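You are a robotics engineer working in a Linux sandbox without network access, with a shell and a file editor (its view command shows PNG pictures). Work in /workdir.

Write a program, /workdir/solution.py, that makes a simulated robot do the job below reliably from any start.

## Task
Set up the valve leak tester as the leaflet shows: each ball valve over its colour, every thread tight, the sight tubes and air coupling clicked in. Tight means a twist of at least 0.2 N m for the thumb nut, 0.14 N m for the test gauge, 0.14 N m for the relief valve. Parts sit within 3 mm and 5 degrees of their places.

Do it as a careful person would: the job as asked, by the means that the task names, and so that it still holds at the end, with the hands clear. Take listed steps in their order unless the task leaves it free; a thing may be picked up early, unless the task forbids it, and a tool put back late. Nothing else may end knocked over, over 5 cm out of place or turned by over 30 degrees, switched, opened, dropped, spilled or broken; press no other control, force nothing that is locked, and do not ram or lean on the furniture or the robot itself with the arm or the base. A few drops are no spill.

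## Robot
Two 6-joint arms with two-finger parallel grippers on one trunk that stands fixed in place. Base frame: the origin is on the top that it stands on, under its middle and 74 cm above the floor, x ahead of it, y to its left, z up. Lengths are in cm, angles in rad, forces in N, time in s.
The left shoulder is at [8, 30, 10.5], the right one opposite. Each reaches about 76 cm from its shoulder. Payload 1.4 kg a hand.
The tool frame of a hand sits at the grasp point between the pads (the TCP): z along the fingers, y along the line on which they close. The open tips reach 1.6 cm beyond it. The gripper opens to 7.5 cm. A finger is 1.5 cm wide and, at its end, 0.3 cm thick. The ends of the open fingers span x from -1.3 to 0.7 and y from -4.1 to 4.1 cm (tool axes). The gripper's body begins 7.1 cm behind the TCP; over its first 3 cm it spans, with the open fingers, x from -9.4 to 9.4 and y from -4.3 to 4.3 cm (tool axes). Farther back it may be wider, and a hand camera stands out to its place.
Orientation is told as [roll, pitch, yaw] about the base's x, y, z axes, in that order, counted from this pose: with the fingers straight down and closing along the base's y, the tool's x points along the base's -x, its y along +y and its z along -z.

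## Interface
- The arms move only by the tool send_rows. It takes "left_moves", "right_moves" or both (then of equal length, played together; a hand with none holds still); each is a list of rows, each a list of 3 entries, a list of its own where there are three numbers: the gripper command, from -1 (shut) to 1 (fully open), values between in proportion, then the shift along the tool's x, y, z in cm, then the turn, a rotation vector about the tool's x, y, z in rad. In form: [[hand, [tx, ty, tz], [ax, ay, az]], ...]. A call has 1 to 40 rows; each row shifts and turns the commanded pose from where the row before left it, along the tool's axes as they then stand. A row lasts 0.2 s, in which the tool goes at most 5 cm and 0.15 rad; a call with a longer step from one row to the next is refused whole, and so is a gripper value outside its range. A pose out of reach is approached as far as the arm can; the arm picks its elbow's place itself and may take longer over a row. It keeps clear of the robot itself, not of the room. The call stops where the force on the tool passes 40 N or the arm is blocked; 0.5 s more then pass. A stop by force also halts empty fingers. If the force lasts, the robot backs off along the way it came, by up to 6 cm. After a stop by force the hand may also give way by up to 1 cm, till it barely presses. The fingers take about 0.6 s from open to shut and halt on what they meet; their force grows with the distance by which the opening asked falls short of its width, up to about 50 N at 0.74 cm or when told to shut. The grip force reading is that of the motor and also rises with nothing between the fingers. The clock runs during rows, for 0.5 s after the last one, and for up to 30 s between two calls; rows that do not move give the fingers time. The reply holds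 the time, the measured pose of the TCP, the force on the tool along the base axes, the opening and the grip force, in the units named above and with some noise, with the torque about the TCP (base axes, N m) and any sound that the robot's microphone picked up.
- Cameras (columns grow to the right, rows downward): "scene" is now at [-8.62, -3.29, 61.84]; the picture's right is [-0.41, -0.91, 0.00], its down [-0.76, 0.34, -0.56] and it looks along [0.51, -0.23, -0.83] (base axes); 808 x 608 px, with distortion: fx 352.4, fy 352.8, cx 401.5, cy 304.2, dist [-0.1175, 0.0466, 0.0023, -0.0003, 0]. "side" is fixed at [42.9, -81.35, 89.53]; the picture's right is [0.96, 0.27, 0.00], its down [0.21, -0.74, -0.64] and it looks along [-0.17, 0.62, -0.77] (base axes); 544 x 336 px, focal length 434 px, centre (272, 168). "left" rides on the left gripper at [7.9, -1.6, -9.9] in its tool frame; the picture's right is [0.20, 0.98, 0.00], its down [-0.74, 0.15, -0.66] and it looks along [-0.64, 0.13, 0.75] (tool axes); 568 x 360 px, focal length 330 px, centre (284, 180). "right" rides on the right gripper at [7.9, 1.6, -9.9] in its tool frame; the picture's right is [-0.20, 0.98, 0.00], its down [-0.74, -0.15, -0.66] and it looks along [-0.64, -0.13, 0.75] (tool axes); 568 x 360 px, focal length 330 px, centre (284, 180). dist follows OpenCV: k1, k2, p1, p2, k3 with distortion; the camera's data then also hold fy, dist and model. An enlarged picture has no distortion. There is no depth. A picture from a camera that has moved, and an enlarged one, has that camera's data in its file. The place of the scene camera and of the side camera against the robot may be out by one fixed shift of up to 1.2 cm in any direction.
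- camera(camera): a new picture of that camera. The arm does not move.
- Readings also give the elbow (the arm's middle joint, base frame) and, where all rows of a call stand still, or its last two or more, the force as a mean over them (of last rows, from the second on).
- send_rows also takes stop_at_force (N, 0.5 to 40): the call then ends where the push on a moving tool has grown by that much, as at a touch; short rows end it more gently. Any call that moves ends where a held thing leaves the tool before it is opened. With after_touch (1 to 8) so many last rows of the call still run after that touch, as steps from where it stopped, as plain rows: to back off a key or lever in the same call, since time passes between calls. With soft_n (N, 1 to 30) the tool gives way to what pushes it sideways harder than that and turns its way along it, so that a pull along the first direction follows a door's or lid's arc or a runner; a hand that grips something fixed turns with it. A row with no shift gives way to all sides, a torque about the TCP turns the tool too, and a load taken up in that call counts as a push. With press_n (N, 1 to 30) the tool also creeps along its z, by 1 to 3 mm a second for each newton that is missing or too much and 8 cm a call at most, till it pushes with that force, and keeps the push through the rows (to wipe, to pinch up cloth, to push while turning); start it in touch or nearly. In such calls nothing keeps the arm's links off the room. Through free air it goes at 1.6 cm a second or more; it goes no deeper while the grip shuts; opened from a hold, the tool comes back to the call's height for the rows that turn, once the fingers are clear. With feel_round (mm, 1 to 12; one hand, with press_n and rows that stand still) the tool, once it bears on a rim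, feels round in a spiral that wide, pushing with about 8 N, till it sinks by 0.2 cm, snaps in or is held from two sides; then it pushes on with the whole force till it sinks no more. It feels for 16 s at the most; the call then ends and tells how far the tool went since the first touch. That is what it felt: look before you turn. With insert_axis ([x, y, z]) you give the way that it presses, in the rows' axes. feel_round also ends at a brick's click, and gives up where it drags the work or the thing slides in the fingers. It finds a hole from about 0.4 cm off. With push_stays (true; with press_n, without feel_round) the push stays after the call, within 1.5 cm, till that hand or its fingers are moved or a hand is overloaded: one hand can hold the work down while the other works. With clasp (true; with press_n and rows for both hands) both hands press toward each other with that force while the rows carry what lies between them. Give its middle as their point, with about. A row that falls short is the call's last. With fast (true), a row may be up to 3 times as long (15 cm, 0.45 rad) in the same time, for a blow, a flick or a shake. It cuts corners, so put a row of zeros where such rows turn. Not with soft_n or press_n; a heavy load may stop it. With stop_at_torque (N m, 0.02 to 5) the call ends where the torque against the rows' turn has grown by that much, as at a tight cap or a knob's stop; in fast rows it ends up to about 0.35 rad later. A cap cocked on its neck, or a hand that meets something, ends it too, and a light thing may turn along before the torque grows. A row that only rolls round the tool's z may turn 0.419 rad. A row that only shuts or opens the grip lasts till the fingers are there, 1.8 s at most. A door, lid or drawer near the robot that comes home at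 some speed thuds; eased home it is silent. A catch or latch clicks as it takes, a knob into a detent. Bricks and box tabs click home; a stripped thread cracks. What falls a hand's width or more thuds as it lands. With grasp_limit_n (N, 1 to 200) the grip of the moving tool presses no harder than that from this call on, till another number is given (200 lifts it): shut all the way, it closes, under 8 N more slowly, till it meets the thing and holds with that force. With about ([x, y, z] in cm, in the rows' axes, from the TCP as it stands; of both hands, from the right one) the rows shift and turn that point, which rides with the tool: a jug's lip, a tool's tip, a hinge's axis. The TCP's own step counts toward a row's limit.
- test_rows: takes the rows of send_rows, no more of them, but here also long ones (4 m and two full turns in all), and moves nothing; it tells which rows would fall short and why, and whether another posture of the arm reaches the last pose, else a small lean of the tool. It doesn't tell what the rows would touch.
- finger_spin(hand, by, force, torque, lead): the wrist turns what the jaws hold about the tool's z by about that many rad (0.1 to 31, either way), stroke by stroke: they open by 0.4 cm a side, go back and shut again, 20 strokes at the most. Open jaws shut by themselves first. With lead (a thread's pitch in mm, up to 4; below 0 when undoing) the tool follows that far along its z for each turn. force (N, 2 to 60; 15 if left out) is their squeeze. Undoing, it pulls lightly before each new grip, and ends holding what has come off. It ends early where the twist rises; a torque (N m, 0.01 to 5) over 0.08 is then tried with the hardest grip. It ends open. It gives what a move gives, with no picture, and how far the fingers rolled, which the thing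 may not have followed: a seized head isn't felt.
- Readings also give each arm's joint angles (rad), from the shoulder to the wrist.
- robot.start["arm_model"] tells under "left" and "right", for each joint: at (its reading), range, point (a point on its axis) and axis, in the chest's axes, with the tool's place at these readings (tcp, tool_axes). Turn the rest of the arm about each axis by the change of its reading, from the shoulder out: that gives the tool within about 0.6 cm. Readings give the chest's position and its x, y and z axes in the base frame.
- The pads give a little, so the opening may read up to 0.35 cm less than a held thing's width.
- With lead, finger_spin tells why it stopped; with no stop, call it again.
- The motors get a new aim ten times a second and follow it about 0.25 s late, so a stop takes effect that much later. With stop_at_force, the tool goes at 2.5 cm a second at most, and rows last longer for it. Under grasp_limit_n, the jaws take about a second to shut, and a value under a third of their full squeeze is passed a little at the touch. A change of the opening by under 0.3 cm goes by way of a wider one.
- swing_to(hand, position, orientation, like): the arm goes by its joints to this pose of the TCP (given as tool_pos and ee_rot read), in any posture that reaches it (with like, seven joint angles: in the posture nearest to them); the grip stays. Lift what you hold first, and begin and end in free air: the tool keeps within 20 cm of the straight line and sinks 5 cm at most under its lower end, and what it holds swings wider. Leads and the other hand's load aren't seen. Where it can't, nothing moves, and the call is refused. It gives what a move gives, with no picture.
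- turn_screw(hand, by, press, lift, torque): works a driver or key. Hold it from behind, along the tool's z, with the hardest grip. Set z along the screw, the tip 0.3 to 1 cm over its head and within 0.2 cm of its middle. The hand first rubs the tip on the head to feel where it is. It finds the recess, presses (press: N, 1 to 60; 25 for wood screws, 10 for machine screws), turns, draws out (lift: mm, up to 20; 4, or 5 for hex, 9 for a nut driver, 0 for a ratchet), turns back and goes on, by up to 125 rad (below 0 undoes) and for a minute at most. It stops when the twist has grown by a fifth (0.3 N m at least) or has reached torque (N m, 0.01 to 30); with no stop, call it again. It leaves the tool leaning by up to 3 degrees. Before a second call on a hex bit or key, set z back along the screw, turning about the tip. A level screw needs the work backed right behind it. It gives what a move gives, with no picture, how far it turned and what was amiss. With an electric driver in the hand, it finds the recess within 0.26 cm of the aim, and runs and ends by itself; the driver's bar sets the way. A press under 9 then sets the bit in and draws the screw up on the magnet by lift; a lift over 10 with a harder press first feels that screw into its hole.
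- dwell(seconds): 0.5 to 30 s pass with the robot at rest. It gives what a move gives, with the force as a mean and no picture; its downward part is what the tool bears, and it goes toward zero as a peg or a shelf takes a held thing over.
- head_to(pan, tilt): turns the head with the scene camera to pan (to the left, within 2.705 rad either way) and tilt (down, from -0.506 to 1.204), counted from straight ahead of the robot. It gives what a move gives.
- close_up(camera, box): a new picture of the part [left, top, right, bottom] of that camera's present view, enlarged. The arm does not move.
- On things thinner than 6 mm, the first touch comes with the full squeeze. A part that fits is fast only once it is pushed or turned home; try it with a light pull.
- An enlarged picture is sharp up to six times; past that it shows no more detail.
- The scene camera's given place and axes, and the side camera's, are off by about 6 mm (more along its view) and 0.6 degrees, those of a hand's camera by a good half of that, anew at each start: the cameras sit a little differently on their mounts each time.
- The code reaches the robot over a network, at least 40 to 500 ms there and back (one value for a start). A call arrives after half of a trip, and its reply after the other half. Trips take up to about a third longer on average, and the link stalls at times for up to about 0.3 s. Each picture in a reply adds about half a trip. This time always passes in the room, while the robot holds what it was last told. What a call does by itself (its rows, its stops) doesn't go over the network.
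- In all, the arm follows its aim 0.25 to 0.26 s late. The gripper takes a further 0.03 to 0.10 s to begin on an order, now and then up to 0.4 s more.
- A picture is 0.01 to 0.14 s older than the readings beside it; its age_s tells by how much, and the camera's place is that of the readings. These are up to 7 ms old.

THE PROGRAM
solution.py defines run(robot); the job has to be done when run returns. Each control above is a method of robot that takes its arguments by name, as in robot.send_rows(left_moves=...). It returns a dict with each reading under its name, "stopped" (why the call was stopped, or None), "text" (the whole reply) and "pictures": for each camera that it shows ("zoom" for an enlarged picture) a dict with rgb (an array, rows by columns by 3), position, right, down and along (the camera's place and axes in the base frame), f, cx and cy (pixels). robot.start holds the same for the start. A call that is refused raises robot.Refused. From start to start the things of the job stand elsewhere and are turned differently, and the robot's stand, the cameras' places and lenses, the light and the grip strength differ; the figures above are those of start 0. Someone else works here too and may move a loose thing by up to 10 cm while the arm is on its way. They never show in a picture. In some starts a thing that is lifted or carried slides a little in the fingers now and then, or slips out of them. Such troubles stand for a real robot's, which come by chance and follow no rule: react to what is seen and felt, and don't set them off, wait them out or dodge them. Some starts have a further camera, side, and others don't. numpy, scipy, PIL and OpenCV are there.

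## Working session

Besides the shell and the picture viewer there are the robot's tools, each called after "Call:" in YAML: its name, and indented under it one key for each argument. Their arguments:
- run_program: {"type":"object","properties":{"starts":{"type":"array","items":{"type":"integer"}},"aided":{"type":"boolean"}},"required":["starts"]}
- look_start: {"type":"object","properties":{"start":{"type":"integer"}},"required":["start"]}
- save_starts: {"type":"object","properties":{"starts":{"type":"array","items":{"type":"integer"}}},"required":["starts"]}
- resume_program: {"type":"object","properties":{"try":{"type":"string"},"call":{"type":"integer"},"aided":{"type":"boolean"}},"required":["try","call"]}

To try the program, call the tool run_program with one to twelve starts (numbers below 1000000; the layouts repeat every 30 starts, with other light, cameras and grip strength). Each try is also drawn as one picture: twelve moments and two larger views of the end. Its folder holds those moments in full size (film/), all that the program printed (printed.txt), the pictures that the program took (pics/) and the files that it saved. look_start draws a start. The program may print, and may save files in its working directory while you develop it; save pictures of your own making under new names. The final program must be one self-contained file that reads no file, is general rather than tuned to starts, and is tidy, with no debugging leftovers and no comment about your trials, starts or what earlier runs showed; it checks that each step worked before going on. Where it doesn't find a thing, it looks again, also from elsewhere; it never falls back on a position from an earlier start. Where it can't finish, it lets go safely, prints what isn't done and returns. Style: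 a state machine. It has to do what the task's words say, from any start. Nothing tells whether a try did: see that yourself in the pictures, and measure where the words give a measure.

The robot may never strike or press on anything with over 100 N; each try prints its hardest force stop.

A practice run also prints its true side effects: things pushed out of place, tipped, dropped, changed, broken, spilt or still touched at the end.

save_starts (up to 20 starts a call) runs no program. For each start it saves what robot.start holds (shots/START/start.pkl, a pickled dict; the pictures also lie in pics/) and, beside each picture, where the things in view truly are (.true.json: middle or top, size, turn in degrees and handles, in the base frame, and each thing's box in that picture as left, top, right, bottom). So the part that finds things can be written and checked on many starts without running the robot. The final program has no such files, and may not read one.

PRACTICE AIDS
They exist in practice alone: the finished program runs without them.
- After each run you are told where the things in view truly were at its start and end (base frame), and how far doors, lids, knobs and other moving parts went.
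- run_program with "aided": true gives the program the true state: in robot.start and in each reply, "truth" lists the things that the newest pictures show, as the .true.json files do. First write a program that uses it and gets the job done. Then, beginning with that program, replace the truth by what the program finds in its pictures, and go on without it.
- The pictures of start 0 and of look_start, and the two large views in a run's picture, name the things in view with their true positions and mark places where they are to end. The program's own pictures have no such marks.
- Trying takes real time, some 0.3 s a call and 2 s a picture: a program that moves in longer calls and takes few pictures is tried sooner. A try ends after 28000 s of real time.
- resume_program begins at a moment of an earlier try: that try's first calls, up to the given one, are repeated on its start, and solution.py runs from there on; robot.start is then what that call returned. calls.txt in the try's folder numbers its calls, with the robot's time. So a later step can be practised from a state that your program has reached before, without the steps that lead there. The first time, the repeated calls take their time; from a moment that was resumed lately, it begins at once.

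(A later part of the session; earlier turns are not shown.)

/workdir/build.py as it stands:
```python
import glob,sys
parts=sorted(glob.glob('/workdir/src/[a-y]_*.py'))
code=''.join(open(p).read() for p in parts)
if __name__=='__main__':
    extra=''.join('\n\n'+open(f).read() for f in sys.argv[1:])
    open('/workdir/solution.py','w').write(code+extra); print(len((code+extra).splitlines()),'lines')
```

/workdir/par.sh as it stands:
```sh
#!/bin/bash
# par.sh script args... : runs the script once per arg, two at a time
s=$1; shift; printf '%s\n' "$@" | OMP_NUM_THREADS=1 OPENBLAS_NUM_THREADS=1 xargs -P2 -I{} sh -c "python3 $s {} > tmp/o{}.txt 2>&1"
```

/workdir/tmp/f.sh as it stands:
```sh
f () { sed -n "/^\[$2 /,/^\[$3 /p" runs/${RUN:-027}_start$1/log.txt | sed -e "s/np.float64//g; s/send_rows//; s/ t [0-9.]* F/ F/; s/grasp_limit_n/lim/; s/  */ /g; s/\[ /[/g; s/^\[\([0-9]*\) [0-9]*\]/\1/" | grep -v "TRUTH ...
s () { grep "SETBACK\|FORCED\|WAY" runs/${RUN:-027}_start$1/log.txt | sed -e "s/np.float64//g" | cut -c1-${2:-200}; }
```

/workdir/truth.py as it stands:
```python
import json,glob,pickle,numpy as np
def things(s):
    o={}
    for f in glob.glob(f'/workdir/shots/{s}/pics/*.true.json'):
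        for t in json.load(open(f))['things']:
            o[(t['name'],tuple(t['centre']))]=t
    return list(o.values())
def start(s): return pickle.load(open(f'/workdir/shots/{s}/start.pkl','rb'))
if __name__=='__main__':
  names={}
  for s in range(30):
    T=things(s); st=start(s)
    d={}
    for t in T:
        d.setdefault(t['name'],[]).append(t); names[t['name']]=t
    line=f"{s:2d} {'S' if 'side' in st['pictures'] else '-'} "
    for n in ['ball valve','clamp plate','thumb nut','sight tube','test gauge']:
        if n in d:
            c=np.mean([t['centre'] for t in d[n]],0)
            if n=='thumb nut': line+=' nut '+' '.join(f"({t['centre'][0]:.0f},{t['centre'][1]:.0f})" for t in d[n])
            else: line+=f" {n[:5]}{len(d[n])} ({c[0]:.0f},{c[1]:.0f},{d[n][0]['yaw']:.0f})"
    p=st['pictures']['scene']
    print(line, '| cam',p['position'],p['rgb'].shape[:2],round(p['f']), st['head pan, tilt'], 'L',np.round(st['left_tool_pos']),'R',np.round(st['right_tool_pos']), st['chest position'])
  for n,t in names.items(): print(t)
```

```bash
cd /workdir; time ./par.sh mock.py 7 19 10 15 3 0; for n in 7 19 10 15 3 0; do cut -c1-700 tmp/o$n.txt; done
```

```text
7 right r [29, 27, 32, 33, 34, 36] trays [19, 36, 42, 49, 38, 47]
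The leak tester is set up.
    347 calls 3580 rows 98 pics 28s {'self': (2.0, 'ball valve 6', 'pick_up'), 'finger': (0.6, 'ball valve 2', 'pick_up'), 'body': (3.0, 'air coupling', 'pick_up'), 'fground': (0.5, 'thumb nut 1', 'pick_up'), 'bground': (5.2, 'thumb nut 2', 'pick_up'), 'wall': (3.0, 'clamp plate', 'pick_up')} valve:0.15
19 left r [21, 12, 14, 21, 18, 18] trays [22, 26, 30, 38, 39, 29]
The leak tester is set up.
    422 calls 3769 rows 98 pics 27s {'self': (1.2, 'thumb nut 2', 'run_down'), 'finger': (0.4, 'sight tube 3', 'insert'), 'body': (1.7, 'clamp plate', 'insert'), 'wall': (2.0, None, 'calibrate'), 'fground': (0.5, 'thumb nut 2', 'pick_up'), 'bground': (3.4, 'clamp plate', 'pick_up')} valve:0.15 plate:-0.45/3.7 nut[1.3,0.1] nut[1.2,0.2] tube:0.15
10 left r [20, 10, 14, 20, 16, 17] trays [32, 27, 39, 39, 36, 28]
The leak tester is set up.
    457 calls 3974 rows 98 pics 26s {'self': (0.8, 'thumb nut 2', 'run_down'), 'finger': (0.4, 'ball valve 6', 'insert'), 'body': (1.0, 'clamp plate', 'let_go'), 'wall': (2.3, 'gauge', 'pick_up'), 'fground': (0.4, 'ball valve 6', 'insert'), 'bground': (1.7, 'clamp plate', 'pick_up')} valve:0.15 valve:0.60 valve:0.30 plate:-0.45/6.7 nut[1.2,0.1] nut[1.2,0.2] rel[1.9,0.0] tube:-0.15 tube:-0.30
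15 left r [19, 10, 15, 19, 16, 17] trays [35, 27, 31, 40, 32, 27]
The leak tester is set up.
    470 calls 3950 rows 98 pics 28s {'self': (0.5, 'clamp plate', 'let_go'), 'finger': (0.3, 'sight tube 3', 'insert'), 'body': (1.0, 'clamp plate', 'let_go'), 'wall': (2.6, 'air coupling', 'pick_up'), 'fground': (0.5, 'thumb nut 2', 'pick_up'), 'bground': (3.8, 'clamp plate', 'let_go')} valve:0.15 valve:0.45 valve:0.30 plate:-0.45/6.7 nut[1.2,0.2] rel[1.7,0.1] tube:-0.15
3 left r [20, 10, 14, 20, 16, 17] trays [29, 28, 35, 43, 36, 27]
The leak tester is set up.
    455 calls 3931 rows 98 pics 25s {'self': (0.8, 'thumb nut 2', 'run_down'), 'finger': (0.4, 'ball valve 6', 'insert'), 'body': (1.0, 'clamp plate', 'let_go'), 'wall': (-0.2, 'clamp plate', 'pick_up'), 'fground': (0.4, 'ball valve 6', 'insert'), 'bground': (2.3, 'ball valve 4', 'insert')} valve:0.15 valve:0.60 valve:0.30 plate:-0.45/6.7 nut[1.2,0.1] nut[1.2,0.2] rel[1.9,0.0] tube:-0.15
0 right r [28, 30, 37, 34, 36, 39] trays [19, 36, 56, 34, 47, 46]
The leak tester is set up.
    347 calls 3562 rows 98 pics 24s {'self': (2.3, 'ball valve 6', 'pick_up'), 'wall': (2.1, 'clamp plate', 'pick_up'), 'fground': (0.4, 'ball valve 3', 'insert'), 'bground': (3.3, 'air coupling', 'insert'), 'finger': (0.4, 'ball valve 3', 'insert'), 'body': (3.7, 'air coupling', 'insert')} valve:0.15 plate:-0.15/0.9 gauge:-0.45 relie:-0.30 coupl:-0.75
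real	1m20.944s
user	2m38.530s
sys	0m0.845s
```

```bash
cd /workdir; rm -rf tmp/src_031; cp -r src tmp/src_031; python3 build.py dev.py full.py; df -h /workdir | tail -1; du -sh runs
```

```text
2392 lines
/dev/vda        252G   16G   66G  20% /
15G	runs
```

Call:
run_program:
  starts: [79,67,69,70,81,60,75,23,24,27,29,63]
  aided: true

```text
start 79: the program ran to its end; ended at 1734 s after 862 calls; force stops 0; side effects: none; picture: runs/031_start79/film.png
truly, at the start (base frame, cm): ball valve middle [4.8, 52.3, 2.3], turned 166.0 degrees; ball valve middle [10.4, 55.6, 2.3], turned 166.0 degrees; ball valve middle [8.1, 46.7, 2.3], turned 166.0 degrees; ball valve middle [5.9, 56.8, 2.3], turned 166.0 degrees; ball valve middle [9.2, 51.2, 2.3], turned 166.0 degrees; ball valve middle [3.6, 47.8, 2.3], turned 166.0 degrees; clamp plate middle [34.5, 37.0, 1.8], turned -88.0 degrees; thumb nut middle [28.1, 61.2, 0.8], turned 165.0 degrees; thumb nut middle [34.8, 56.1, 0.8], turned 150.0 degrees; sight tube middle [11.0, 8.9, 3.8], turned -165.0 degrees; sight tube middle [12.2, 4.5, 3.8], turned -165.0 degrees; sight tube middle [13.4, 0.0, 3.8], turned -165.0 degrees; sight tube middle [15.4, 10.1, 3.8], turned -165.0 degrees; sight tube middle [16.6, 5.7, 3.8], turned -165.0 degrees; sight tube middle [17.8, 1.2, 3.8], turned -165.0 degrees; test gauge middle [28.0, 9.5, 2.6], turned -121.0 degrees
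truly, at the end (base frame, cm): ball valve middle [15.7, 28.6, 2.8], turned 104.0 degrees; ball valve middle [15.7, 25.0, 2.8], turned 96.0 degrees; ball valve middle [15.7, 35.8, 2.8], turned 152.0 degrees; ball valve middle [15.7, 32.2, 2.8], turned 24.0 degrees; ball valve middle [15.7, 43.0, 2.8], turned 167.0 degrees; ball valve middle [15.7, 39.4, 2.8], turned 141.0 degrees; clamp plate middle [15.8, 34.0, 3.7], turned -90.0 degrees; thumb nut middle [15.7, 47.8, 5.0], turned 112.0 degrees; thumb nut middle [15.7, 20.2, 5.0], turned 42.0 degrees; sight tube middle [15.8, 39.4, 6.4], turned 5.0 degrees; sight tube middle [15.8, 32.2, 6.4], turned -127.0 degrees; sight tube middle [15.8, 25.0, 6.4], turned -167.0 degrees; sight tube middle [15.8, 43.0, 6.4], turned -46.0 degrees; sight tube middle [15.8, 35.8, 6.4], turned 1.0 degrees; sight tube middle [15.8, 28.6, 6.4], turned -155.0 degrees; test gauge middle [22.1, 41.8, 3.8], turned -12.0 degrees
The leak tester is set up.

start 67: the program ran to its end; ended at 1428 s after 615 calls; force stops 0; side effects: none; picture: runs/031_start67/film.png
truly, at the start (base frame, cm): ball valve middle [7.0, -11.4, 2.3], turned -174.0 degrees; ball valve middle [11.1, -6.4, 2.3], turned -174.0 degrees; ball valve middle [12.1, -15.5, 2.3], turned -174.0 degrees; ball valve middle [6.6, -6.9, 2.3], turned -174.0 degrees; ball valve middle [11.6, -10.9, 2.3], turned -174.0 degrees; ball valve middle [7.5, -16.0, 2.3], turned -174.0 degrees; clamp plate middle [44.3, -2.5, 1.8], turned -53.0 degrees; thumb nut middle [25.3, 14.6, 0.8], turned -161.0 degrees; thumb nut middle [11.6, 7.8, 0.8], turned -156.0 degrees; sight tube middle [34.8, -42.3, 3.8], turned -111.0 degrees; sight tube middle [39.1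, -43.9, 3.8], turned -111.0 degrees; sight tube middle [43.4, -45.5, 3.8], turned -111.0 degrees; sight tube middle [36.4, -38.0, 3.8], turned -111.0 degrees; sight tube middle [40.8, -39.6, 3.8], turned -111.0 degrees; sight tube middle [45.1, -41.2, 3.8], turned -111.0 degrees; test gauge middle [48.2, -31.7, 2.6], turned -61.0 degrees
truly, at the end (base frame, cm): ball valve middle [33.3, -18.1, 2.8], turned -177.0 degrees; ball valve middle [25.7, -10.5, 2.8], turned 168.0 degrees; ball valve middle [28.2, -13.1, 2.8], turned 176.0 degrees; ball valve middle [30.8, -15.6, 2.8], turned -142.0 degrees; ball valve middle [23.2, -8.0, 2.8], turned 165.0 degrees; ball valve middle [35.9, -20.7, 2.8], turned 170.0 degrees; clamp plate middle [29.5, -14.3, 3.7], turned -45.0 degrees; thumb nut middle [39.2, -24.1, 5.0], turned -63.0 degrees; thumb nut middle [19.7, -4.6, 5.1], turned 45.0 degrees; sight tube middle [28.2, -13.0, 6.5], turned -81.0 degrees; sight tube middle [33.3, -18.1, 6.5], turned -85.0 degrees; sight tube middle [35.9, -20.7, 6.4], turned -91.0 degrees; sight tube middle [23.2, -7.9, 6.5], turned -43.0 degrees; sight tube middle [25.7, -10.5, 6.5], turned -89.0 degrees; sight tube middle [30.8, -15.6, 6.5], turned -103.0 degrees; test gauge middle [28.5, -4.3, 3.8], turned -111.0 degrees
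The leak tester is set up.

start 69: the program ran to its end; ended at 1398 s after 680 calls; force stops 0; side effects: none; picture: runs/031_start69/film.png
truly, at the start (base frame, cm): ball valve middle [23.7, 60.1, 2.3], turned -174.0 degrees; ball valve middle [27.8, 65.1, 2.3], turned -174.0 degrees; ball valve middle [28.7, 56.0, 2.3], turned -174.0 degrees; ball valve middle [23.2, 64.7, 2.3], turned -174.0 degrees; ball valve middle [28.3, 60.5, 2.3], turned -174.0 degrees; ball valve middle [24.1, 55.5, 2.3], turned -174.0 degrees; clamp plate middle [43.1, 31.4, 1.8], turned -80.0 degrees; thumb nut middle [45.8, 53.5, 0.8], turned 151.0 degrees; thumb nut middle [38.2, 58.9, 0.8], turned 164.0 degrees; sight tube middle [15.1, 9.6, 3.8], turned -167.0 degrees; sight tube middle [16.1, 5.1, 3.8], turned -167.0 degrees; sight tube middle [17.1, 0.6, 3.8], turned -167.0 degrees; sight tube middle [19.6, 10.6, 3.8], turned -167.0 degrees; sight tube middle [20.6, 6.1, 3.8], turned -167.0 degrees; sight tube middle [21.6, 1.6, 3.8], turned -167.0 degrees; test gauge middle [44.3, 5.6, 2.6], turned -90.0 degrees
truly, at the end (base frame, cm): ball valve middle [25.7, 28.6, 2.8], turned 132.0 degrees; ball valve middle [25.7, 25.0, 2.8], turned 123.0 degrees; ball valve middle [25.7, 35.8, 2.8], turned 153.0 degrees; ball valve middle [25.7, 32.2, 2.8], turned 119.0 degrees; ball valve middle [25.7, 43.0, 2.8], turned 164.0 degrees; ball valve middle [25.7, 39.4, 2.8], turned 156.0 degrees; clamp plate middle [25.7, 34.0, 3.7], turned -90.0 degrees; thumb nut middle [25.7, 20.2, 5.0], turned -22.0 degrees; thumb nut middle [25.7, 47.8, 5.1], turned -25.0 degrees; sight tube middle [25.8, 39.4, 6.5], turned -145.0 degrees; sight tube middle [25.7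, 32.2, 6.5], turned -143.0 degrees; sight tube middle [25.7, 25.0, 6.4], turned -142.0 degrees; sight tube middle [25.8, 43.0, 6.5], turned -80.0 degrees; sight tube middle [25.8, 35.8, 6.5], turned -143.0 degrees; sight tube middle [25.7, 28.6, 6.5], turned -150.0 degrees; test gauge middle [32.1, 41.8, 3.8], turned 27.0 degrees
Setback: the fingers missed the valve.
The leak tester is set up.

start 70: the program ran to its end; ended at 1561 s after 835 calls; force stops 0; side effects: none; picture: runs/031_start70/film.png
truly, at the start (base frame, cm): ball valve middle [13.2, 60.6, 2.3], turned 173.0 degrees; ball valve middle [18.3, 64.6, 2.3], turned 173.0 degrees; ball valve middle [17.2, 55.5, 2.3], turned 173.0 degrees; ball valve middle [13.7, 65.2, 2.3], turned 173.0 degrees; ball valve middle [17.8, 60.1, 2.3], turned 173.0 degrees; ball valve middle [12.7, 56.0, 2.3], turned 173.0 degrees; clamp plate middle [33.8, 34.2, 1.8], turned -83.0 degrees; thumb nut middle [26.7, 63.6, 0.8], turned 158.0 degrees; thumb nut middle [33.5, 54.0, 0.8], turned 177.0 degrees; sight tube middle [15.6, 10.0, 3.8], turned 170.0 degrees; sight tube middle [14.8, 5.5, 3.8], turned 170.0 degrees; sight tube middle [14.1, 1.0, 3.8], turned 170.0 degrees; sight tube middle [20.1, 9.3, 3.8], turned 170.0 degrees; sight tube middle [19.4, 4.7, 3.8], turned 170.0 degrees; sight tube middle [18.6, 0.2, 3.8], turned 170.0 degrees; test gauge middle [37.2, 7.3, 2.6], turned -85.0 degrees
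truly, at the end (base frame, cm): ball valve middle [15.7, 28.6, 2.8], turned 67.0 degrees; ball valve middle [15.7, 25.0, 2.8], turned -175.0 degrees; ball valve middle [15.7, 35.8, 2.8], turned 177.0 degrees; ball valve middle [15.7, 32.2, 2.8], turned 37.0 degrees; ball valve middle [15.7, 43.0, 2.8], turned 178.0 degrees; ball valve middle [15.7, 39.4, 2.8], turned 171.0 degrees; clamp plate middle [15.8, 34.0, 3.7], turned -90.0 degrees; thumb nut middle [15.7, 20.2, 5.0], turned -18.0 degrees; thumb nut middle [15.7, 47.8, 5.0], turned 129.0 degrees; sight tube middle [15.8, 43.0, 6.4], turned -52.0 degrees; sight tube middle [15.8, 35.8, 6.4], turned 0.0 degrees; sight tube middle [15.8, 28.6, 6.4], turned -175.0 degrees; sight tube middle [15.8, 39.4, 6.4], turned -49.0 degrees; sight tube middle [15.8, 32.2, 6.4], turned 174.0 degrees; sight tube middle [15.8, 25.0, 6.4], turned 158.0 degrees; test gauge middle [22.1, 41.8, 3.8], turned 78.0 degrees
The leak tester is set up.

start 81: the program ran to its end; ended at 1696 s after 778 calls; force stops 0; side effects: none; picture: runs/031_start81/film.png
truly, at the start (base frame, cm): ball valve middle [11.1, 66.3, 2.3], turned 155.0 degrees; ball valve middle [17.2, 68.5, 2.3], turned 155.0 degrees; ball valve middle [13.3, 60.2, 2.3], turned 155.0 degrees; ball valve middle [13.1, 70.5, 2.3], turned 155.0 degrees; ball valve middle [15.2, 64.3, 2.3], turned 155.0 degrees; ball valve middle [9.1, 62.2, 2.3], turned 155.0 degrees; clamp plate middle [39.0, 38.8, 1.8], turned -82.0 degrees; thumb nut middle [23.4, 70.8, 0.8], turned -174.0 degrees; thumb nut middle [42.0, 57.8, 0.8], turned 149.0 degrees; sight tube middle [12.5, 17.2, 3.8], turned -149.0 degrees; sight tube middle [14.8, 13.3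, 3.8], turned -149.0 degrees; sight tube middle [17.2, 9.3, 3.8], turned -149.0 degrees; sight tube middle [16.4, 19.6, 3.8], turned -149.0 degrees; sight tube middle [18.8, 15.6, 3.8], turned -149.0 degrees; sight tube middle [21.2, 11.7, 3.8], turned -149.0 degrees; test gauge middle [34.7, 9.2, 2.6], turned -82.0 degrees
truly, at the end (base frame, cm): ball valve middle [20.7, 33.6, 2.8], turned 105.0 degrees; ball valve middle [20.7, 30.0, 2.8], turned 41.0 degrees; ball valve middle [20.7, 40.8, 2.8], turned 124.0 degrees; ball valve middle [20.7, 37.2, 2.8], turned 110.0 degrees; ball valve middle [20.7, 48.0, 2.8], turned 138.0 degrees; ball valve middle [20.7, 44.4, 2.8], turned 102.0 degrees; clamp plate middle [20.7, 39.0, 3.7], turned -90.0 degrees; thumb nut middle [20.7, 52.8, 5.1], turned 48.0 degrees; thumb nut middle [20.7, 25.2, 5.0], turned -64.0 degrees; sight tube middle [20.8, 44.4, 6.5], turned -140.0 degrees; sight tube middle [20.7, 37.2, 6.5], turned -132.0 degrees; sight tube middle [20.7, 30.0, 6.4], turned -128.0 degrees; sight tube middle [20.8, 48.0, 6.5], turned -93.0 degrees; sight tube middle [20.7, 40.8, 6.5], turned -143.0 degrees; sight tube middle [20.7, 33.6, 6.5], turned -144.0 degrees; test gauge middle [27.1, 46.8, 3.8], turned -7.0 degrees
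The leak tester is set up.

start 60: the program ran to its end; ended at 1328 s after 668 calls; force stops 0; side effects: none; picture: runs/031_start60/film.png
truly, at the start (base frame, cm): ball valve middle [7.6, -12.6, 2.3], turned -143.0 degrees; ball valve middle [8.5, -6.1, 2.3], turned -143.0 degrees; ball valve middle [14.0, -13.5, 2.3], turned -143.0 degrees; ball valve middle [4.8, -8.9, 2.3], turned -143.0 degrees; ball valve middle [11.2, -9.8, 2.3], turned -143.0 degrees; ball valve middle [10.3, -16.3, 2.3], turned -143.0 degrees; clamp plate middle [45.5, -6.4, 1.8], turned -50.0 degrees; thumb nut middle [11.7, 4.0, 0.8], turned -126.0 degrees; thumb nut middle [31.7, 9.5, 0.8], turned -166.0 degrees; sight tube middle [35.3, -40.5, 3.8], turned -110.0 degrees; sight tube middle [39.6, -42.0, 3.8], turned -110.0 degrees; sight tube middle [43.9, -43.6, 3.8], turned -110.0 degrees; sight tube middle [36.8, -36.1, 3.8], turned -110.0 degrees; sight tube middle [41.2, -37.7, 3.8], turned -110.0 degrees; sight tube middle [45.5, -39.2, 3.8], turned -110.0 degrees; test gauge middle [61.9, -33.3, 2.6], turned -25.0 degrees
truly, at the end (base frame, cm): ball valve middle [36.8, -21.7, 2.8], turned -173.0 degrees; ball valve middle [39.4, -24.2, 2.8], turned -158.0 degrees; ball valve middle [31.7, -16.6, 2.8], turned -170.0 degrees; ball valve middle [34.3, -19.1, 2.8], turned -115.0 degrees; ball valve middle [26.7, -11.5, 2.8], turned -175.0 degrees; ball valve middle [29.2, -14.1, 2.8], turned -152.0 degrees; clamp plate middle [33.1, -17.8, 3.7], turned -45.0 degrees; thumb nut middle [23.3, -8.1, 5.1], turned 5.0 degrees; thumb nut middle [42.8, -27.6, 5.0], turned 14.0 degrees; sight tube middle [31.8, -16.6, 6.5], turned -93.0 degrees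; sight tube middle [36.9, -21.7, 6.5], turned -95.0 degrees; sight tube middle [39.4, -24.2, 6.4], turned -90.0 degrees; sight tube middle [26.7, -11.5, 6.5], turned -57.0 degrees; sight tube middle [29.2, -14.0, 6.5], turned -92.0 degrees; sight tube middle [34.3, -19.1, 6.5], turned -175.0 degrees; test gauge middle [32.0, -7.8, 3.8], turned 18.0 degrees
The leak tester is set up.

start 75: the program ran to its end; ended at 1953 s after 1013 calls; force stops 0; side effects: none; picture: runs/031_start75/film.png
truly, at the start (base frame, cm): ball valve middle [10.7, 64.4, 2.3], turned 174.0 degrees; ball valve middle [15.7, 68.5, 2.3], turned 174.0 degrees; ball valve middle [14.8, 59.4, 2.3], turned 174.0 degrees; ball valve middle [11.1, 69.0, 2.3], turned 174.0 degrees; ball valve middle [15.3, 63.9, 2.3], turned 174.0 degrees; ball valve middle [10.3, 59.8, 2.3], turned 174.0 degrees; clamp plate middle [32.2, 35.9, 1.8], turned -80.0 degrees; thumb nut middle [30.6, 61.4, 0.8], turned 165.0 degrees; thumb nut middle [25.2, 55.3, 0.8], turned -173.0 degrees; sight tube middle [15.5, 10.1, 3.8], turned 158.0 degrees; sight tube middle [13.8, 5.8, 3.8], turned 158.0 degrees; sight tube middle [12.1, 1.6, 3.8], turned 158.0 degrees; sight tube middle [19.8, 8.4, 3.8], turned 158.0 degrees; sight tube middle [18.0, 4.1, 3.8], turned 158.0 degrees; sight tube middle [16.3, -0.1, 3.8], turned 158.0 degrees; test gauge middle [31.3, 11.7, 2.6], turned -75.0 degrees
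truly, at the end (base frame, cm): ball valve middle [15.7, 28.7, 2.8], turned 55.0 degrees; ball valve middle [15.7, 25.0, 2.8], turned -169.0 degrees; ball valve middle [15.7, 35.8, 2.8], turned 172.0 degrees; ball valve middle [15.7, 32.2, 2.8], turned 34.0 degrees; ball valve middle [15.7, 43.0, 2.8], turned 162.0 degrees; ball valve middle [15.7, 39.4, 2.8], turned 155.0 degrees; clamp plate middle [15.7, 34.0, 3.7], turned -90.0 degrees; thumb nut middle [15.7, 20.2, 5.0], turned -17.0 degrees; thumb nut middle [15.7, 47.8, 5.1], turned 79.0 degrees; sight tube middle [15.8, 42.9, 6.5], turned -106.0 degrees; sight tube middle [15.7, 35.7, 6.5], turned -90.0 degrees; sight tube middle [15.7, 28.5, 6.5], turned -179.0 degrees; sight tube middle [15.8, 39.3, 6.5], turned -50.0 degrees; sight tube middle [15.7, 32.1, 6.5], turned 176.0 degrees; sight tube middle [15.7, 24.9, 6.4], turned 155.0 degrees; test gauge middle [22.1, 41.8, 3.8], turned -3.0 degrees
Setback: the tube is not seen to sit well.
Setback: the arm was stopped on its way.
Setback: the tube is not seen to sit well.
Setback: the arm was stopped on its way.
Setback: the tube is not seen to sit well.
Setback: the arm was stopped on its way.
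Setback: the tube is not seen to sit well.
Setback: the arm was stopped on its way.
The leak tester is set up.

start 23: the program ran to its end; ended at 1335 s after 682 calls; force stops 0; side effects: none; picture: runs/031_start23/film.png
truly, at the start (base frame, cm): ball valve middle [16.6, 58.4, 2.3], turned 164.0 degrees; ball valve middle [22.3, 61.5, 2.3], turned 164.0 degrees; ball valve middle [19.7, 52.7, 2.3], turned 164.0 degrees; ball valve middle [17.9, 62.8, 2.3], turned 164.0 degrees; ball valve middle [21.0, 57.1, 2.3], turned 164.0 degrees; ball valve middle [15.3, 54.0, 2.3], turned 164.0 degrees; clamp plate middle [40.4, 37.1, 1.8], turned -80.0 degrees; thumb nut middle [29.2, 67.5, 0.8], turned 152.0 degrees; thumb nut middle [45.0, 55.5, 0.8], turned -178.0 degrees; sight tube middle [17.6, 12.9, 3.8], turned 145.0 degrees; sight tube middle [14.9, 9.2, 3.8], turned 145.0 degrees; sight tube middle [12.3, 5.4, 3.8], turned 145.0 degrees; sight tube middle [21.3, 10.3, 3.8], turned 145.0 degrees; sight tube middle [18.7, 6.5, 3.8], turned 145.0 degrees; sight tube middle [16.1, 2.8, 3.8], turned 145.0 degrees; test gauge middle [40.5, 12.6, 2.6], turned -127.0 degrees
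truly, at the end (base frame, cm): ball valve middle [25.7, 28.6, 2.8], turned 101.0 degrees; ball valve middle [25.7, 25.0, 2.8], turned 87.0 degrees; ball valve middle [25.7, 35.8, 2.8], turned 121.0 degrees; ball valve middle [25.7, 32.2, 2.8], turned 90.0 degrees; ball valve middle [25.7, 43.0, 2.8], turned 136.0 degrees; ball valve middle [25.7, 39.4, 2.8], turned 110.0 degrees; clamp plate middle [25.8, 34.0, 3.7], turned -90.0 degrees; thumb nut middle [25.7, 47.8, 5.0], turned -18.0 degrees; thumb nut middle [25.7, 20.2, 5.0], turned 31.0 degrees; sight tube middle [25.8, 43.0, 6.4], turned -128.0 degrees; sight tube middle [25.8, 35.8, 6.4], turned 157.0 degrees; sight tube middle [25.8, 28.6, 6.4], turned 156.0 degrees; sight tube middle [25.8, 39.4, 6.4], turned 153.0 degrees; sight tube middle [25.8, 32.2, 6.4], turned 163.0 degrees; sight tube middle [25.8, 25.0, 6.4], turned 170.0 degrees; test gauge middle [32.1, 41.8, 3.8], turned -16.0 degrees
The leak tester is set up.

start 24: the program ran to its end; ended at 1512 s after 650 calls; force stops 0; side effects: none; picture: runs/031_start24/film.png
truly, at the start (base frame, cm): ball valve middle [19.2, 60.4, 2.3], turned -172.0 degrees; ball valve middle [23.0, 65.6, 2.3], turned -172.0 degrees; ball valve middle [24.4, 56.5, 2.3], turned -172.0 degrees; ball valve middle [18.5, 64.9, 2.3], turned -172.0 degrees; ball valve middle [23.7, 61.0, 2.3], turned -172.0 degrees; ball valve middle [19.8, 55.8, 2.3], turned -172.0 degrees; clamp plate middle [39.6, 34.5, 1.8], turned -90.0 degrees; thumb nut middle [39.6, 63.4, 0.8], turned 177.0 degrees; thumb nut middle [37.8, 56.2, 0.8], turned -147.0 degrees; sight tube middle [12.6, 13.0, 3.8], turned -163.0 degrees; sight tube middle [13.9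, 8.6, 3.8], turned -163.0 degrees; sight tube middle [15.2, 4.2, 3.8], turned -163.0 degrees; sight tube middle [17.0, 14.3, 3.8], turned -163.0 degrees; sight tube middle [18.3, 9.9, 3.8], turned -163.0 degrees; sight tube middle [19.6, 5.5, 3.8], turned -163.0 degrees; test gauge middle [44.6, 6.4, 2.6], turned -98.0 degrees
truly, at the end (base frame, cm): ball valve middle [25.7, 28.6, 2.8], turned 128.0 degrees; ball valve middle [25.7, 25.0, 2.8], turned 120.0 degrees; ball valve middle [25.7, 35.8, 2.8], turned 149.0 degrees; ball valve middle [25.7, 32.2, 2.8], turned 114.0 degrees; ball valve middle [25.7, 43.0, 2.8], turned 161.0 degrees; ball valve middle [25.7, 39.4, 2.8], turned 152.0 degrees; clamp plate middle [25.8, 34.0, 3.7], turned -90.0 degrees; thumb nut middle [25.7, 20.2, 5.0], turned -86.0 degrees; thumb nut middle [25.7, 47.8, 5.1], turned -41.0 degrees; sight tube middle [25.8, 39.4, 6.5], turned -138.0 degrees; sight tube middle [25.8, 32.2, 6.5], turned -137.0 degrees; sight tube middle [25.7, 25.0, 6.4], turned -137.0 degrees; sight tube middle [25.8, 43.0, 6.5], turned -76.0 degrees; sight tube middle [25.8, 35.8, 6.5], turned -148.0 degrees; sight tube middle [25.8, 28.6, 6.4], turned -146.0 degrees; test gauge middle [32.1, 41.8, 3.8], turned 68.0 degrees
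The leak tester is set up.

start 27: the program ran to its end; ended at 1367 s after 669 calls; force stops 0; side effects: none; picture: runs/031_start27/film.png
truly, at the start (base frame, cm): ball valve middle [13.1, 57.5, 2.3], turned 167.0 degrees; ball valve middle [18.6, 61.0, 2.3], turned 167.0 degrees; ball valve middle [16.5, 52.0, 2.3], turned 167.0 degrees; ball valve middle [14.1, 62.0, 2.3], turned 167.0 degrees; ball valve middle [17.6, 56.5, 2.3], turned 167.0 degrees; ball valve middle [12.1, 53.0, 2.3], turned 167.0 degrees; clamp plate middle [39.6, 37.3, 1.8], turned -93.0 degrees; thumb nut middle [29.9, 61.7, 0.8], turned -145.0 degrees; thumb nut middle [29.2, 54.1, 0.8], turned 162.0 degrees; sight tube middle [25.9, 12.8, 3.8], turned 173.0 degrees; sight tube middle [25.4, 8.2, 3.8], turned 173.0 degrees; sight tube middle [24.8, 3.7, 3.8], turned 173.0 degrees; sight tube middle [30.5, 12.2, 3.8], turned 173.0 degrees; sight tube middle [29.9, 7.7, 3.8], turned 173.0 degrees; sight tube middle [29.3, 3.1, 3.8], turned 173.0 degrees; test gauge middle [45.6, 5.8, 2.6], turned -121.0 degrees
truly, at the end (base frame, cm): ball valve middle [25.7, 28.6, 2.8], turned 75.0 degrees; ball valve middle [25.7, 25.0, 2.8], turned 95.0 degrees; ball valve middle [25.7, 35.8, 2.8], turned 118.0 degrees; ball valve middle [25.7, 32.2, 2.8], turned 87.0 degrees; ball valve middle [25.7, 43.0, 2.8], turned 134.0 degrees; ball valve middle [25.7, 39.4, 2.8], turned 106.0 degrees; clamp plate middle [25.8, 34.0, 3.7], turned -90.0 degrees; thumb nut middle [25.7, 20.2, 5.0], turned 34.0 degrees; thumb nut middle [25.7, 47.8, 5.0], turned 119.0 degrees; sight tube middle [25.8, 43.0, 6.4], turned -124.0 degrees; sight tube middle [25.8, 35.8, 6.4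], turned 156.0 degrees; sight tube middle [25.8, 28.6, 6.4], turned -168.0 degrees; sight tube middle [25.8, 39.4, 6.4], turned 173.0 degrees; sight tube middle [25.8, 32.2, 6.4], turned 171.0 degrees; sight tube middle [25.8, 25.0, 6.4], turned 177.0 degrees; test gauge middle [32.1, 41.8, 3.8], turned 45.0 degrees
The leak tester is set up.

start 29: the program ran to its end; ended at 1584 s after 758 calls; force stops 0; side effects: none; picture: runs/031_start29/film.png
truly, at the start (base frame, cm): ball valve middle [8.5, 58.7, 2.3], turned 175.0 degrees; ball valve middle [13.5, 62.9, 2.3], turned 175.0 degrees; ball valve middle [12.7, 53.7, 2.3], turned 175.0 degrees; ball valve middle [8.9, 63.2, 2.3], turned 175.0 degrees; ball valve middle [13.1, 58.3, 2.3], turned 175.0 degrees; ball valve middle [8.2, 54.1, 2.3], turned 175.0 degrees; clamp plate middle [36.6, 35.5, 1.8], turned -81.0 degrees; thumb nut middle [19.7, 73.1, 0.8], turned -162.0 degrees; thumb nut middle [23.0, 64.1, 0.8], turned 147.0 degrees; sight tube middle [16.5, 15.6, 3.8], turned -155.0 degrees; sight tube middle [18.4, 11.5, 3.8], turned -155.0 degrees; sight tube middle [20.3, 7.3, 3.8], turned -155.0 degrees; sight tube middle [20.7, 17.6, 3.8], turned -155.0 degrees; sight tube middle [22.6, 13.4, 3.8], turned -155.0 degrees; sight tube middle [24.5, 9.2, 3.8], turned -155.0 degrees; test gauge middle [34.6, 7.9, 2.6], turned -84.0 degrees
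truly, at the end (base frame, cm): ball valve middle [20.7, 33.6, 2.8], turned 111.0 degrees; ball valve middle [20.7, 30.0, 2.8], turned 116.0 degrees; ball valve middle [20.7, 40.8, 2.8], turned 127.0 degrees; ball valve middle [20.7, 37.2, 2.8], turned 116.0 degrees; ball valve middle [20.7, 48.0, 2.8], turned 150.0 degrees; ball valve middle [20.7, 44.4, 2.8], turned 114.0 degrees; clamp plate middle [20.8, 39.0, 3.7], turned -90.0 degrees; thumb nut middle [20.7, 25.2, 5.0], turned -59.0 degrees; thumb nut middle [20.7, 52.8, 5.0], turned 73.0 degrees; sight tube middle [20.8, 44.4, 6.4], turned -8.0 degrees; sight tube middle [20.8, 37.2, 6.4], turned -139.0 degrees; sight tube middle [20.8, 30.0, 6.4], turned -137.0 degrees; sight tube middle [20.8, 48.0, 6.4], turned -53.0 degrees; sight tube middle [20.8, 40.8, 6.4], turned -154.0 degrees; sight tube middle [20.8, 33.6, 6.4], turned -143.0 degrees; test gauge middle [27.1, 46.8, 3.8], turned -8.0 degrees
The leak tester is set up.

start 63: the program ran to its end; ended at 1723 s after 967 calls; force stops 0; side effects: none; picture: runs/031_start63/film.png
truly, at the start (base frame, cm): ball valve middle [7.8, 58.0, 2.3], turned -164.0 degrees; ball valve middle [10.9, 63.7, 2.3], turned -164.0 degrees; ball valve middle [13.5, 54.8, 2.3], turned -164.0 degrees; ball valve middle [6.5, 62.4, 2.3], turned -164.0 degrees; ball valve middle [12.2, 59.3, 2.3], turned -164.0 degrees; ball valve middle [9.1, 53.5, 2.3], turned -164.0 degrees; clamp plate middle [32.8, 31.4, 1.8], turned -101.0 degrees; thumb nut middle [31.3, 64.9, 0.8], turned 141.0 degrees; thumb nut middle [34.1, 53.0, 0.8], turned -171.0 degrees; sight tube middle [13.0, 8.1, 3.8], turned 156.0 degrees; sight tube middle [11.1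, 3.9, 3.8], turned 156.0 degrees; sight tube middle [9.3, -0.3, 3.8], turned 156.0 degrees; sight tube middle [17.2, 6.2, 3.8], turned 156.0 degrees; sight tube middle [15.4, 2.0, 3.8], turned 156.0 degrees; sight tube middle [13.5, -2.2, 3.8], turned 156.0 degrees; test gauge middle [32.5, 7.1, 2.6], turned -83.0 degrees
truly, at the end (base frame, cm): ball valve middle [15.7, 28.6, 2.8], turned -156.0 degrees; ball valve middle [15.7, 25.0, 2.8], turned 78.0 degrees; ball valve middle [15.7, 35.8, 2.8], turned -165.0 degrees; ball valve middle [15.7, 32.2, 2.8], turned 121.0 degrees; ball valve middle [15.7, 43.0, 2.8], turned -178.0 degrees; ball valve middle [15.7, 39.4, 2.8], turned -162.0 degrees; clamp plate middle [15.8, 34.0, 3.7], turned -90.0 degrees; thumb nut middle [15.7, 20.2, 5.0], turned -80.0 degrees; thumb nut middle [15.7, 47.8, 5.0], turned 111.0 degrees; sight tube middle [15.8, 43.0, 6.4], turned -108.0 degrees; sight tube middle [15.8, 35.8, 6.4], turned -72.0 degrees; sight tube middle [15.8, 28.6, 6.4], turned 64.0 degrees; sight tube middle [15.8, 39.4, 6.4], turned -55.0 degrees; sight tube middle [15.8, 32.2, 6.4], turned 170.0 degrees; sight tube middle [15.8, 25.0, 6.4], turned 156.0 degrees; test gauge middle [22.1, 41.8, 3.8], turned -7.0 degrees
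The leak tester is set up.
```

```bash
cd /workdir; sed -i 's/RUN:-027/RUN:-031/g' tmp/f.sh; . tmp/f.sh; s 75 260; s 69; python3 t27.py '031_start*' 2>&1 | tail -15
```

```text
[816 1502] SETBACK Setback('the tube is not seen to sit well') ['let_go:2056']
[828 1528] WAY lean 0.605 at [15.7 28.5  6.6] grip -5.730 2.050 tool tilt -6.204 cost 4.565 rest False 7s
[829 1540] SETBACK Setback('the arm was stopped on its way') ['place:1970', 'travel:1651', 'go:1134']
[841 1564] WAY lean 0.579 at [15.7 28.5  6.6] grip 5.730 2.050 tool tilt 5.301 cost 11.258 rest False 7s
[860 1602] SETBACK Setback('the tube is not seen to sit well') ['let_go:2056']
[872 1626] WAY lean 0.597 at [15.7 28.5  6.6] grip -5.730 2.050 tool tilt -6.147 cost 4.443 rest False 9s
[873 1642] SETBACK Setback('the arm was stopped on its way') ['place:1970', 'travel:1651', 'go:1134']
[885 1666] WAY lean 0.660 at [15.7 28.5  6.6] grip 5.730 2.050 tool tilt 5.221 cost 11.151 rest False 7s
[903 1702] SETBACK Setback('the tube is not seen to sit well') ['let_go:2056']
[915 1728] WAY lean 0.547 at [15.7 28.5  6.5] grip -5.730 2.050 tool tilt -6.097 cost 4.535 rest False 8s
[916 1742] SETBACK Setback('the arm was stopped on its way') ['place:1970', 'travel:1651', 'go:1134']
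[928 1768] WAY lean 0.624 at [15.7 28.5  6.6] grip 5.730 2.050 tool tilt 5.259 cost 11.104 rest False 9s
[947 1810] SETBACK Setback('the tube is not seen to sit well') ['let_go:2056']
[959 1833] WAY lean 0.635 at [15.7 28.5  6.6] grip -5.730 2.050 tool tilt -6.169 cost 4.435 rest False 9s
[960 1848] SETBACK Setback('the arm was stopped on its way') ['place:1970', 'travel:1651', 'go:1134']
[972 1873] WAY lean 0.547 at [15.7 28.5  6.6] grip 5.730 2.050 tool tilt 5.283 cost 11.164 rest False 11s
[27 58] SETBACK Setback('the fingers missed the valve') ['pick_up:1983', 'grasp:1876']
canonical [0.04 0.02 0.23] 031_start60 0 right home err [ 0.02 -0.14  0.36] things [0.02 0.28] scene [-0.3  0.9  0.8] home [ 16. -54.  13.] [ 0.011  0.015 -0.026  0.024 -0.021 -0.002] [ 0.    -0.004  0.001  0.006  0.004  0.   ]
canonical [ 0.77 -0.17 -0.3 ] 031_start63 3 left home err [ 0.77 -0.18 -0.31] things [ 0.06 -0.05] scene [-0.3 -0.8  0.6] home [40. 30. 12.] [-0.006  0.013 -0.015 -0.017 -0.003 -0.021] [0.    0.008 0.004 0.009 0.006 0.   ]
canonical [1.35 0.01 0.32] 031_start67 7 right home err [1.33 0.01 0.28] things [0.14 0.21] scene [-1.  -0.2  0.4] home [ 39. -30.  13.] [ 0.004  0.003 -0.024 -0.034 -0.008 -0.004] [ 0.    -0.003 -0.     0.004  0.001  0.   ]
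canonical [-2.45 -0.44  0.31] 031_start69 9 left home err [-2.47 -0.42  0.32] things [0.12 0.27] scene [ 0.3 -0.5  1. ] home [40. 30. 11.] [-0.002 -0.003  0.012  0.092 -0.007  0.055] [ 0.     0.004 -0.     0.002 -0.     0.   ]
canonical [ 0.32  0.41 -0.24] 031_start70 10 left home err [ 0.32  0.41 -0.24] things [-0.22 -0.08] scene [0.8 0.2 0.1] home [40. 30. 12.] [ 0.003  0.012 -0.012 -0.001  0.016 -0.007] [0.    0.006 0.005 0.011 0.009 0.   ]
canonical [0.02 0.04 0.07] 031_start75 15 left home err [0.02 0.04 0.07] things [-0.02 -0.04] scene [-0.8 -1.1  0.4] home [40. 30. 12.] [-0.005  0.003 -0.009  0.009 -0.005 -0.064] [0.    0.003 0.005 0.014 0.012 0.   ]
canonical [-1.65  0.27 -0.1 ] 031_start79 19 left home err [-1.65  0.28 -0.11] things [-0.18 -0.16] scene [-0.6  0.   0.4] home [40. 30. 12.] [-0.003  0.005  0.008  0.063  0.026  0.011] [0.    0.008 0.01  0.013 0.002 0.   ]
canonical [ 0.86 -0.34  0.13] 031_start81 21 left home err [ 0.86 -0.35  0.12] things [0.02 0.11] scene [0.1 0.3 0. ] home [40. 30. 13.] [ 0.006 -0.003 -0.011 -0.026 -0.027  0.021] [ 0.     0.006 -0.001 -0.    -0.002  0.   ]
canonical [1.55 0.27 0.22] 031_start23 23 left home err [1.54 0.26 0.19] things [-0.06  0.16] scene [-0.   0.9 -0.7] home [39. 30. 12.] [ 0.004 -0.005 -0.013 -0.052  0.003 -0.02 ] [ 0.     0.003 -0.001  0.     0.001  0.   ]
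canonical [ 0.38 -0.27  0.25] 031_start24 24 left home err [ 0.38 -0.28  0.25] things [0.19 0.1 ] scene [ 1.1 -0.6 -0.8] home [40. 30. 12.] [ 0.001  0.001 -0.016 -0.001 -0.016  0.01 ] [ 0.     0.004 -0.001  0.    -0.001  0.   ]
canonical [1.11 0.55 0.12] 031_start27 27 left home err [1.11 0.54 0.09] things [-0.01  0.03] scene [-0.2  0.1 -0.1] home [39. 30. 12.] [ 0.001 -0.001 -0.014 -0.033  0.031 -0.001] [ 0.     0.006 -0.003  0.    -0.     0.   ]
canonical [-0.01 -0.    0.01] 031_start29 29 left home err [-0.    0.    0.01] things [-0.11 -0.01] scene [ 0.2 -0.4  0.1] home [40. 30. 12.] [ 0.017  0.005 -0.011  0.011 -0.035 -0.007] [ 0.     0.007 -0.002 -0.    -0.002  0.   ]
```

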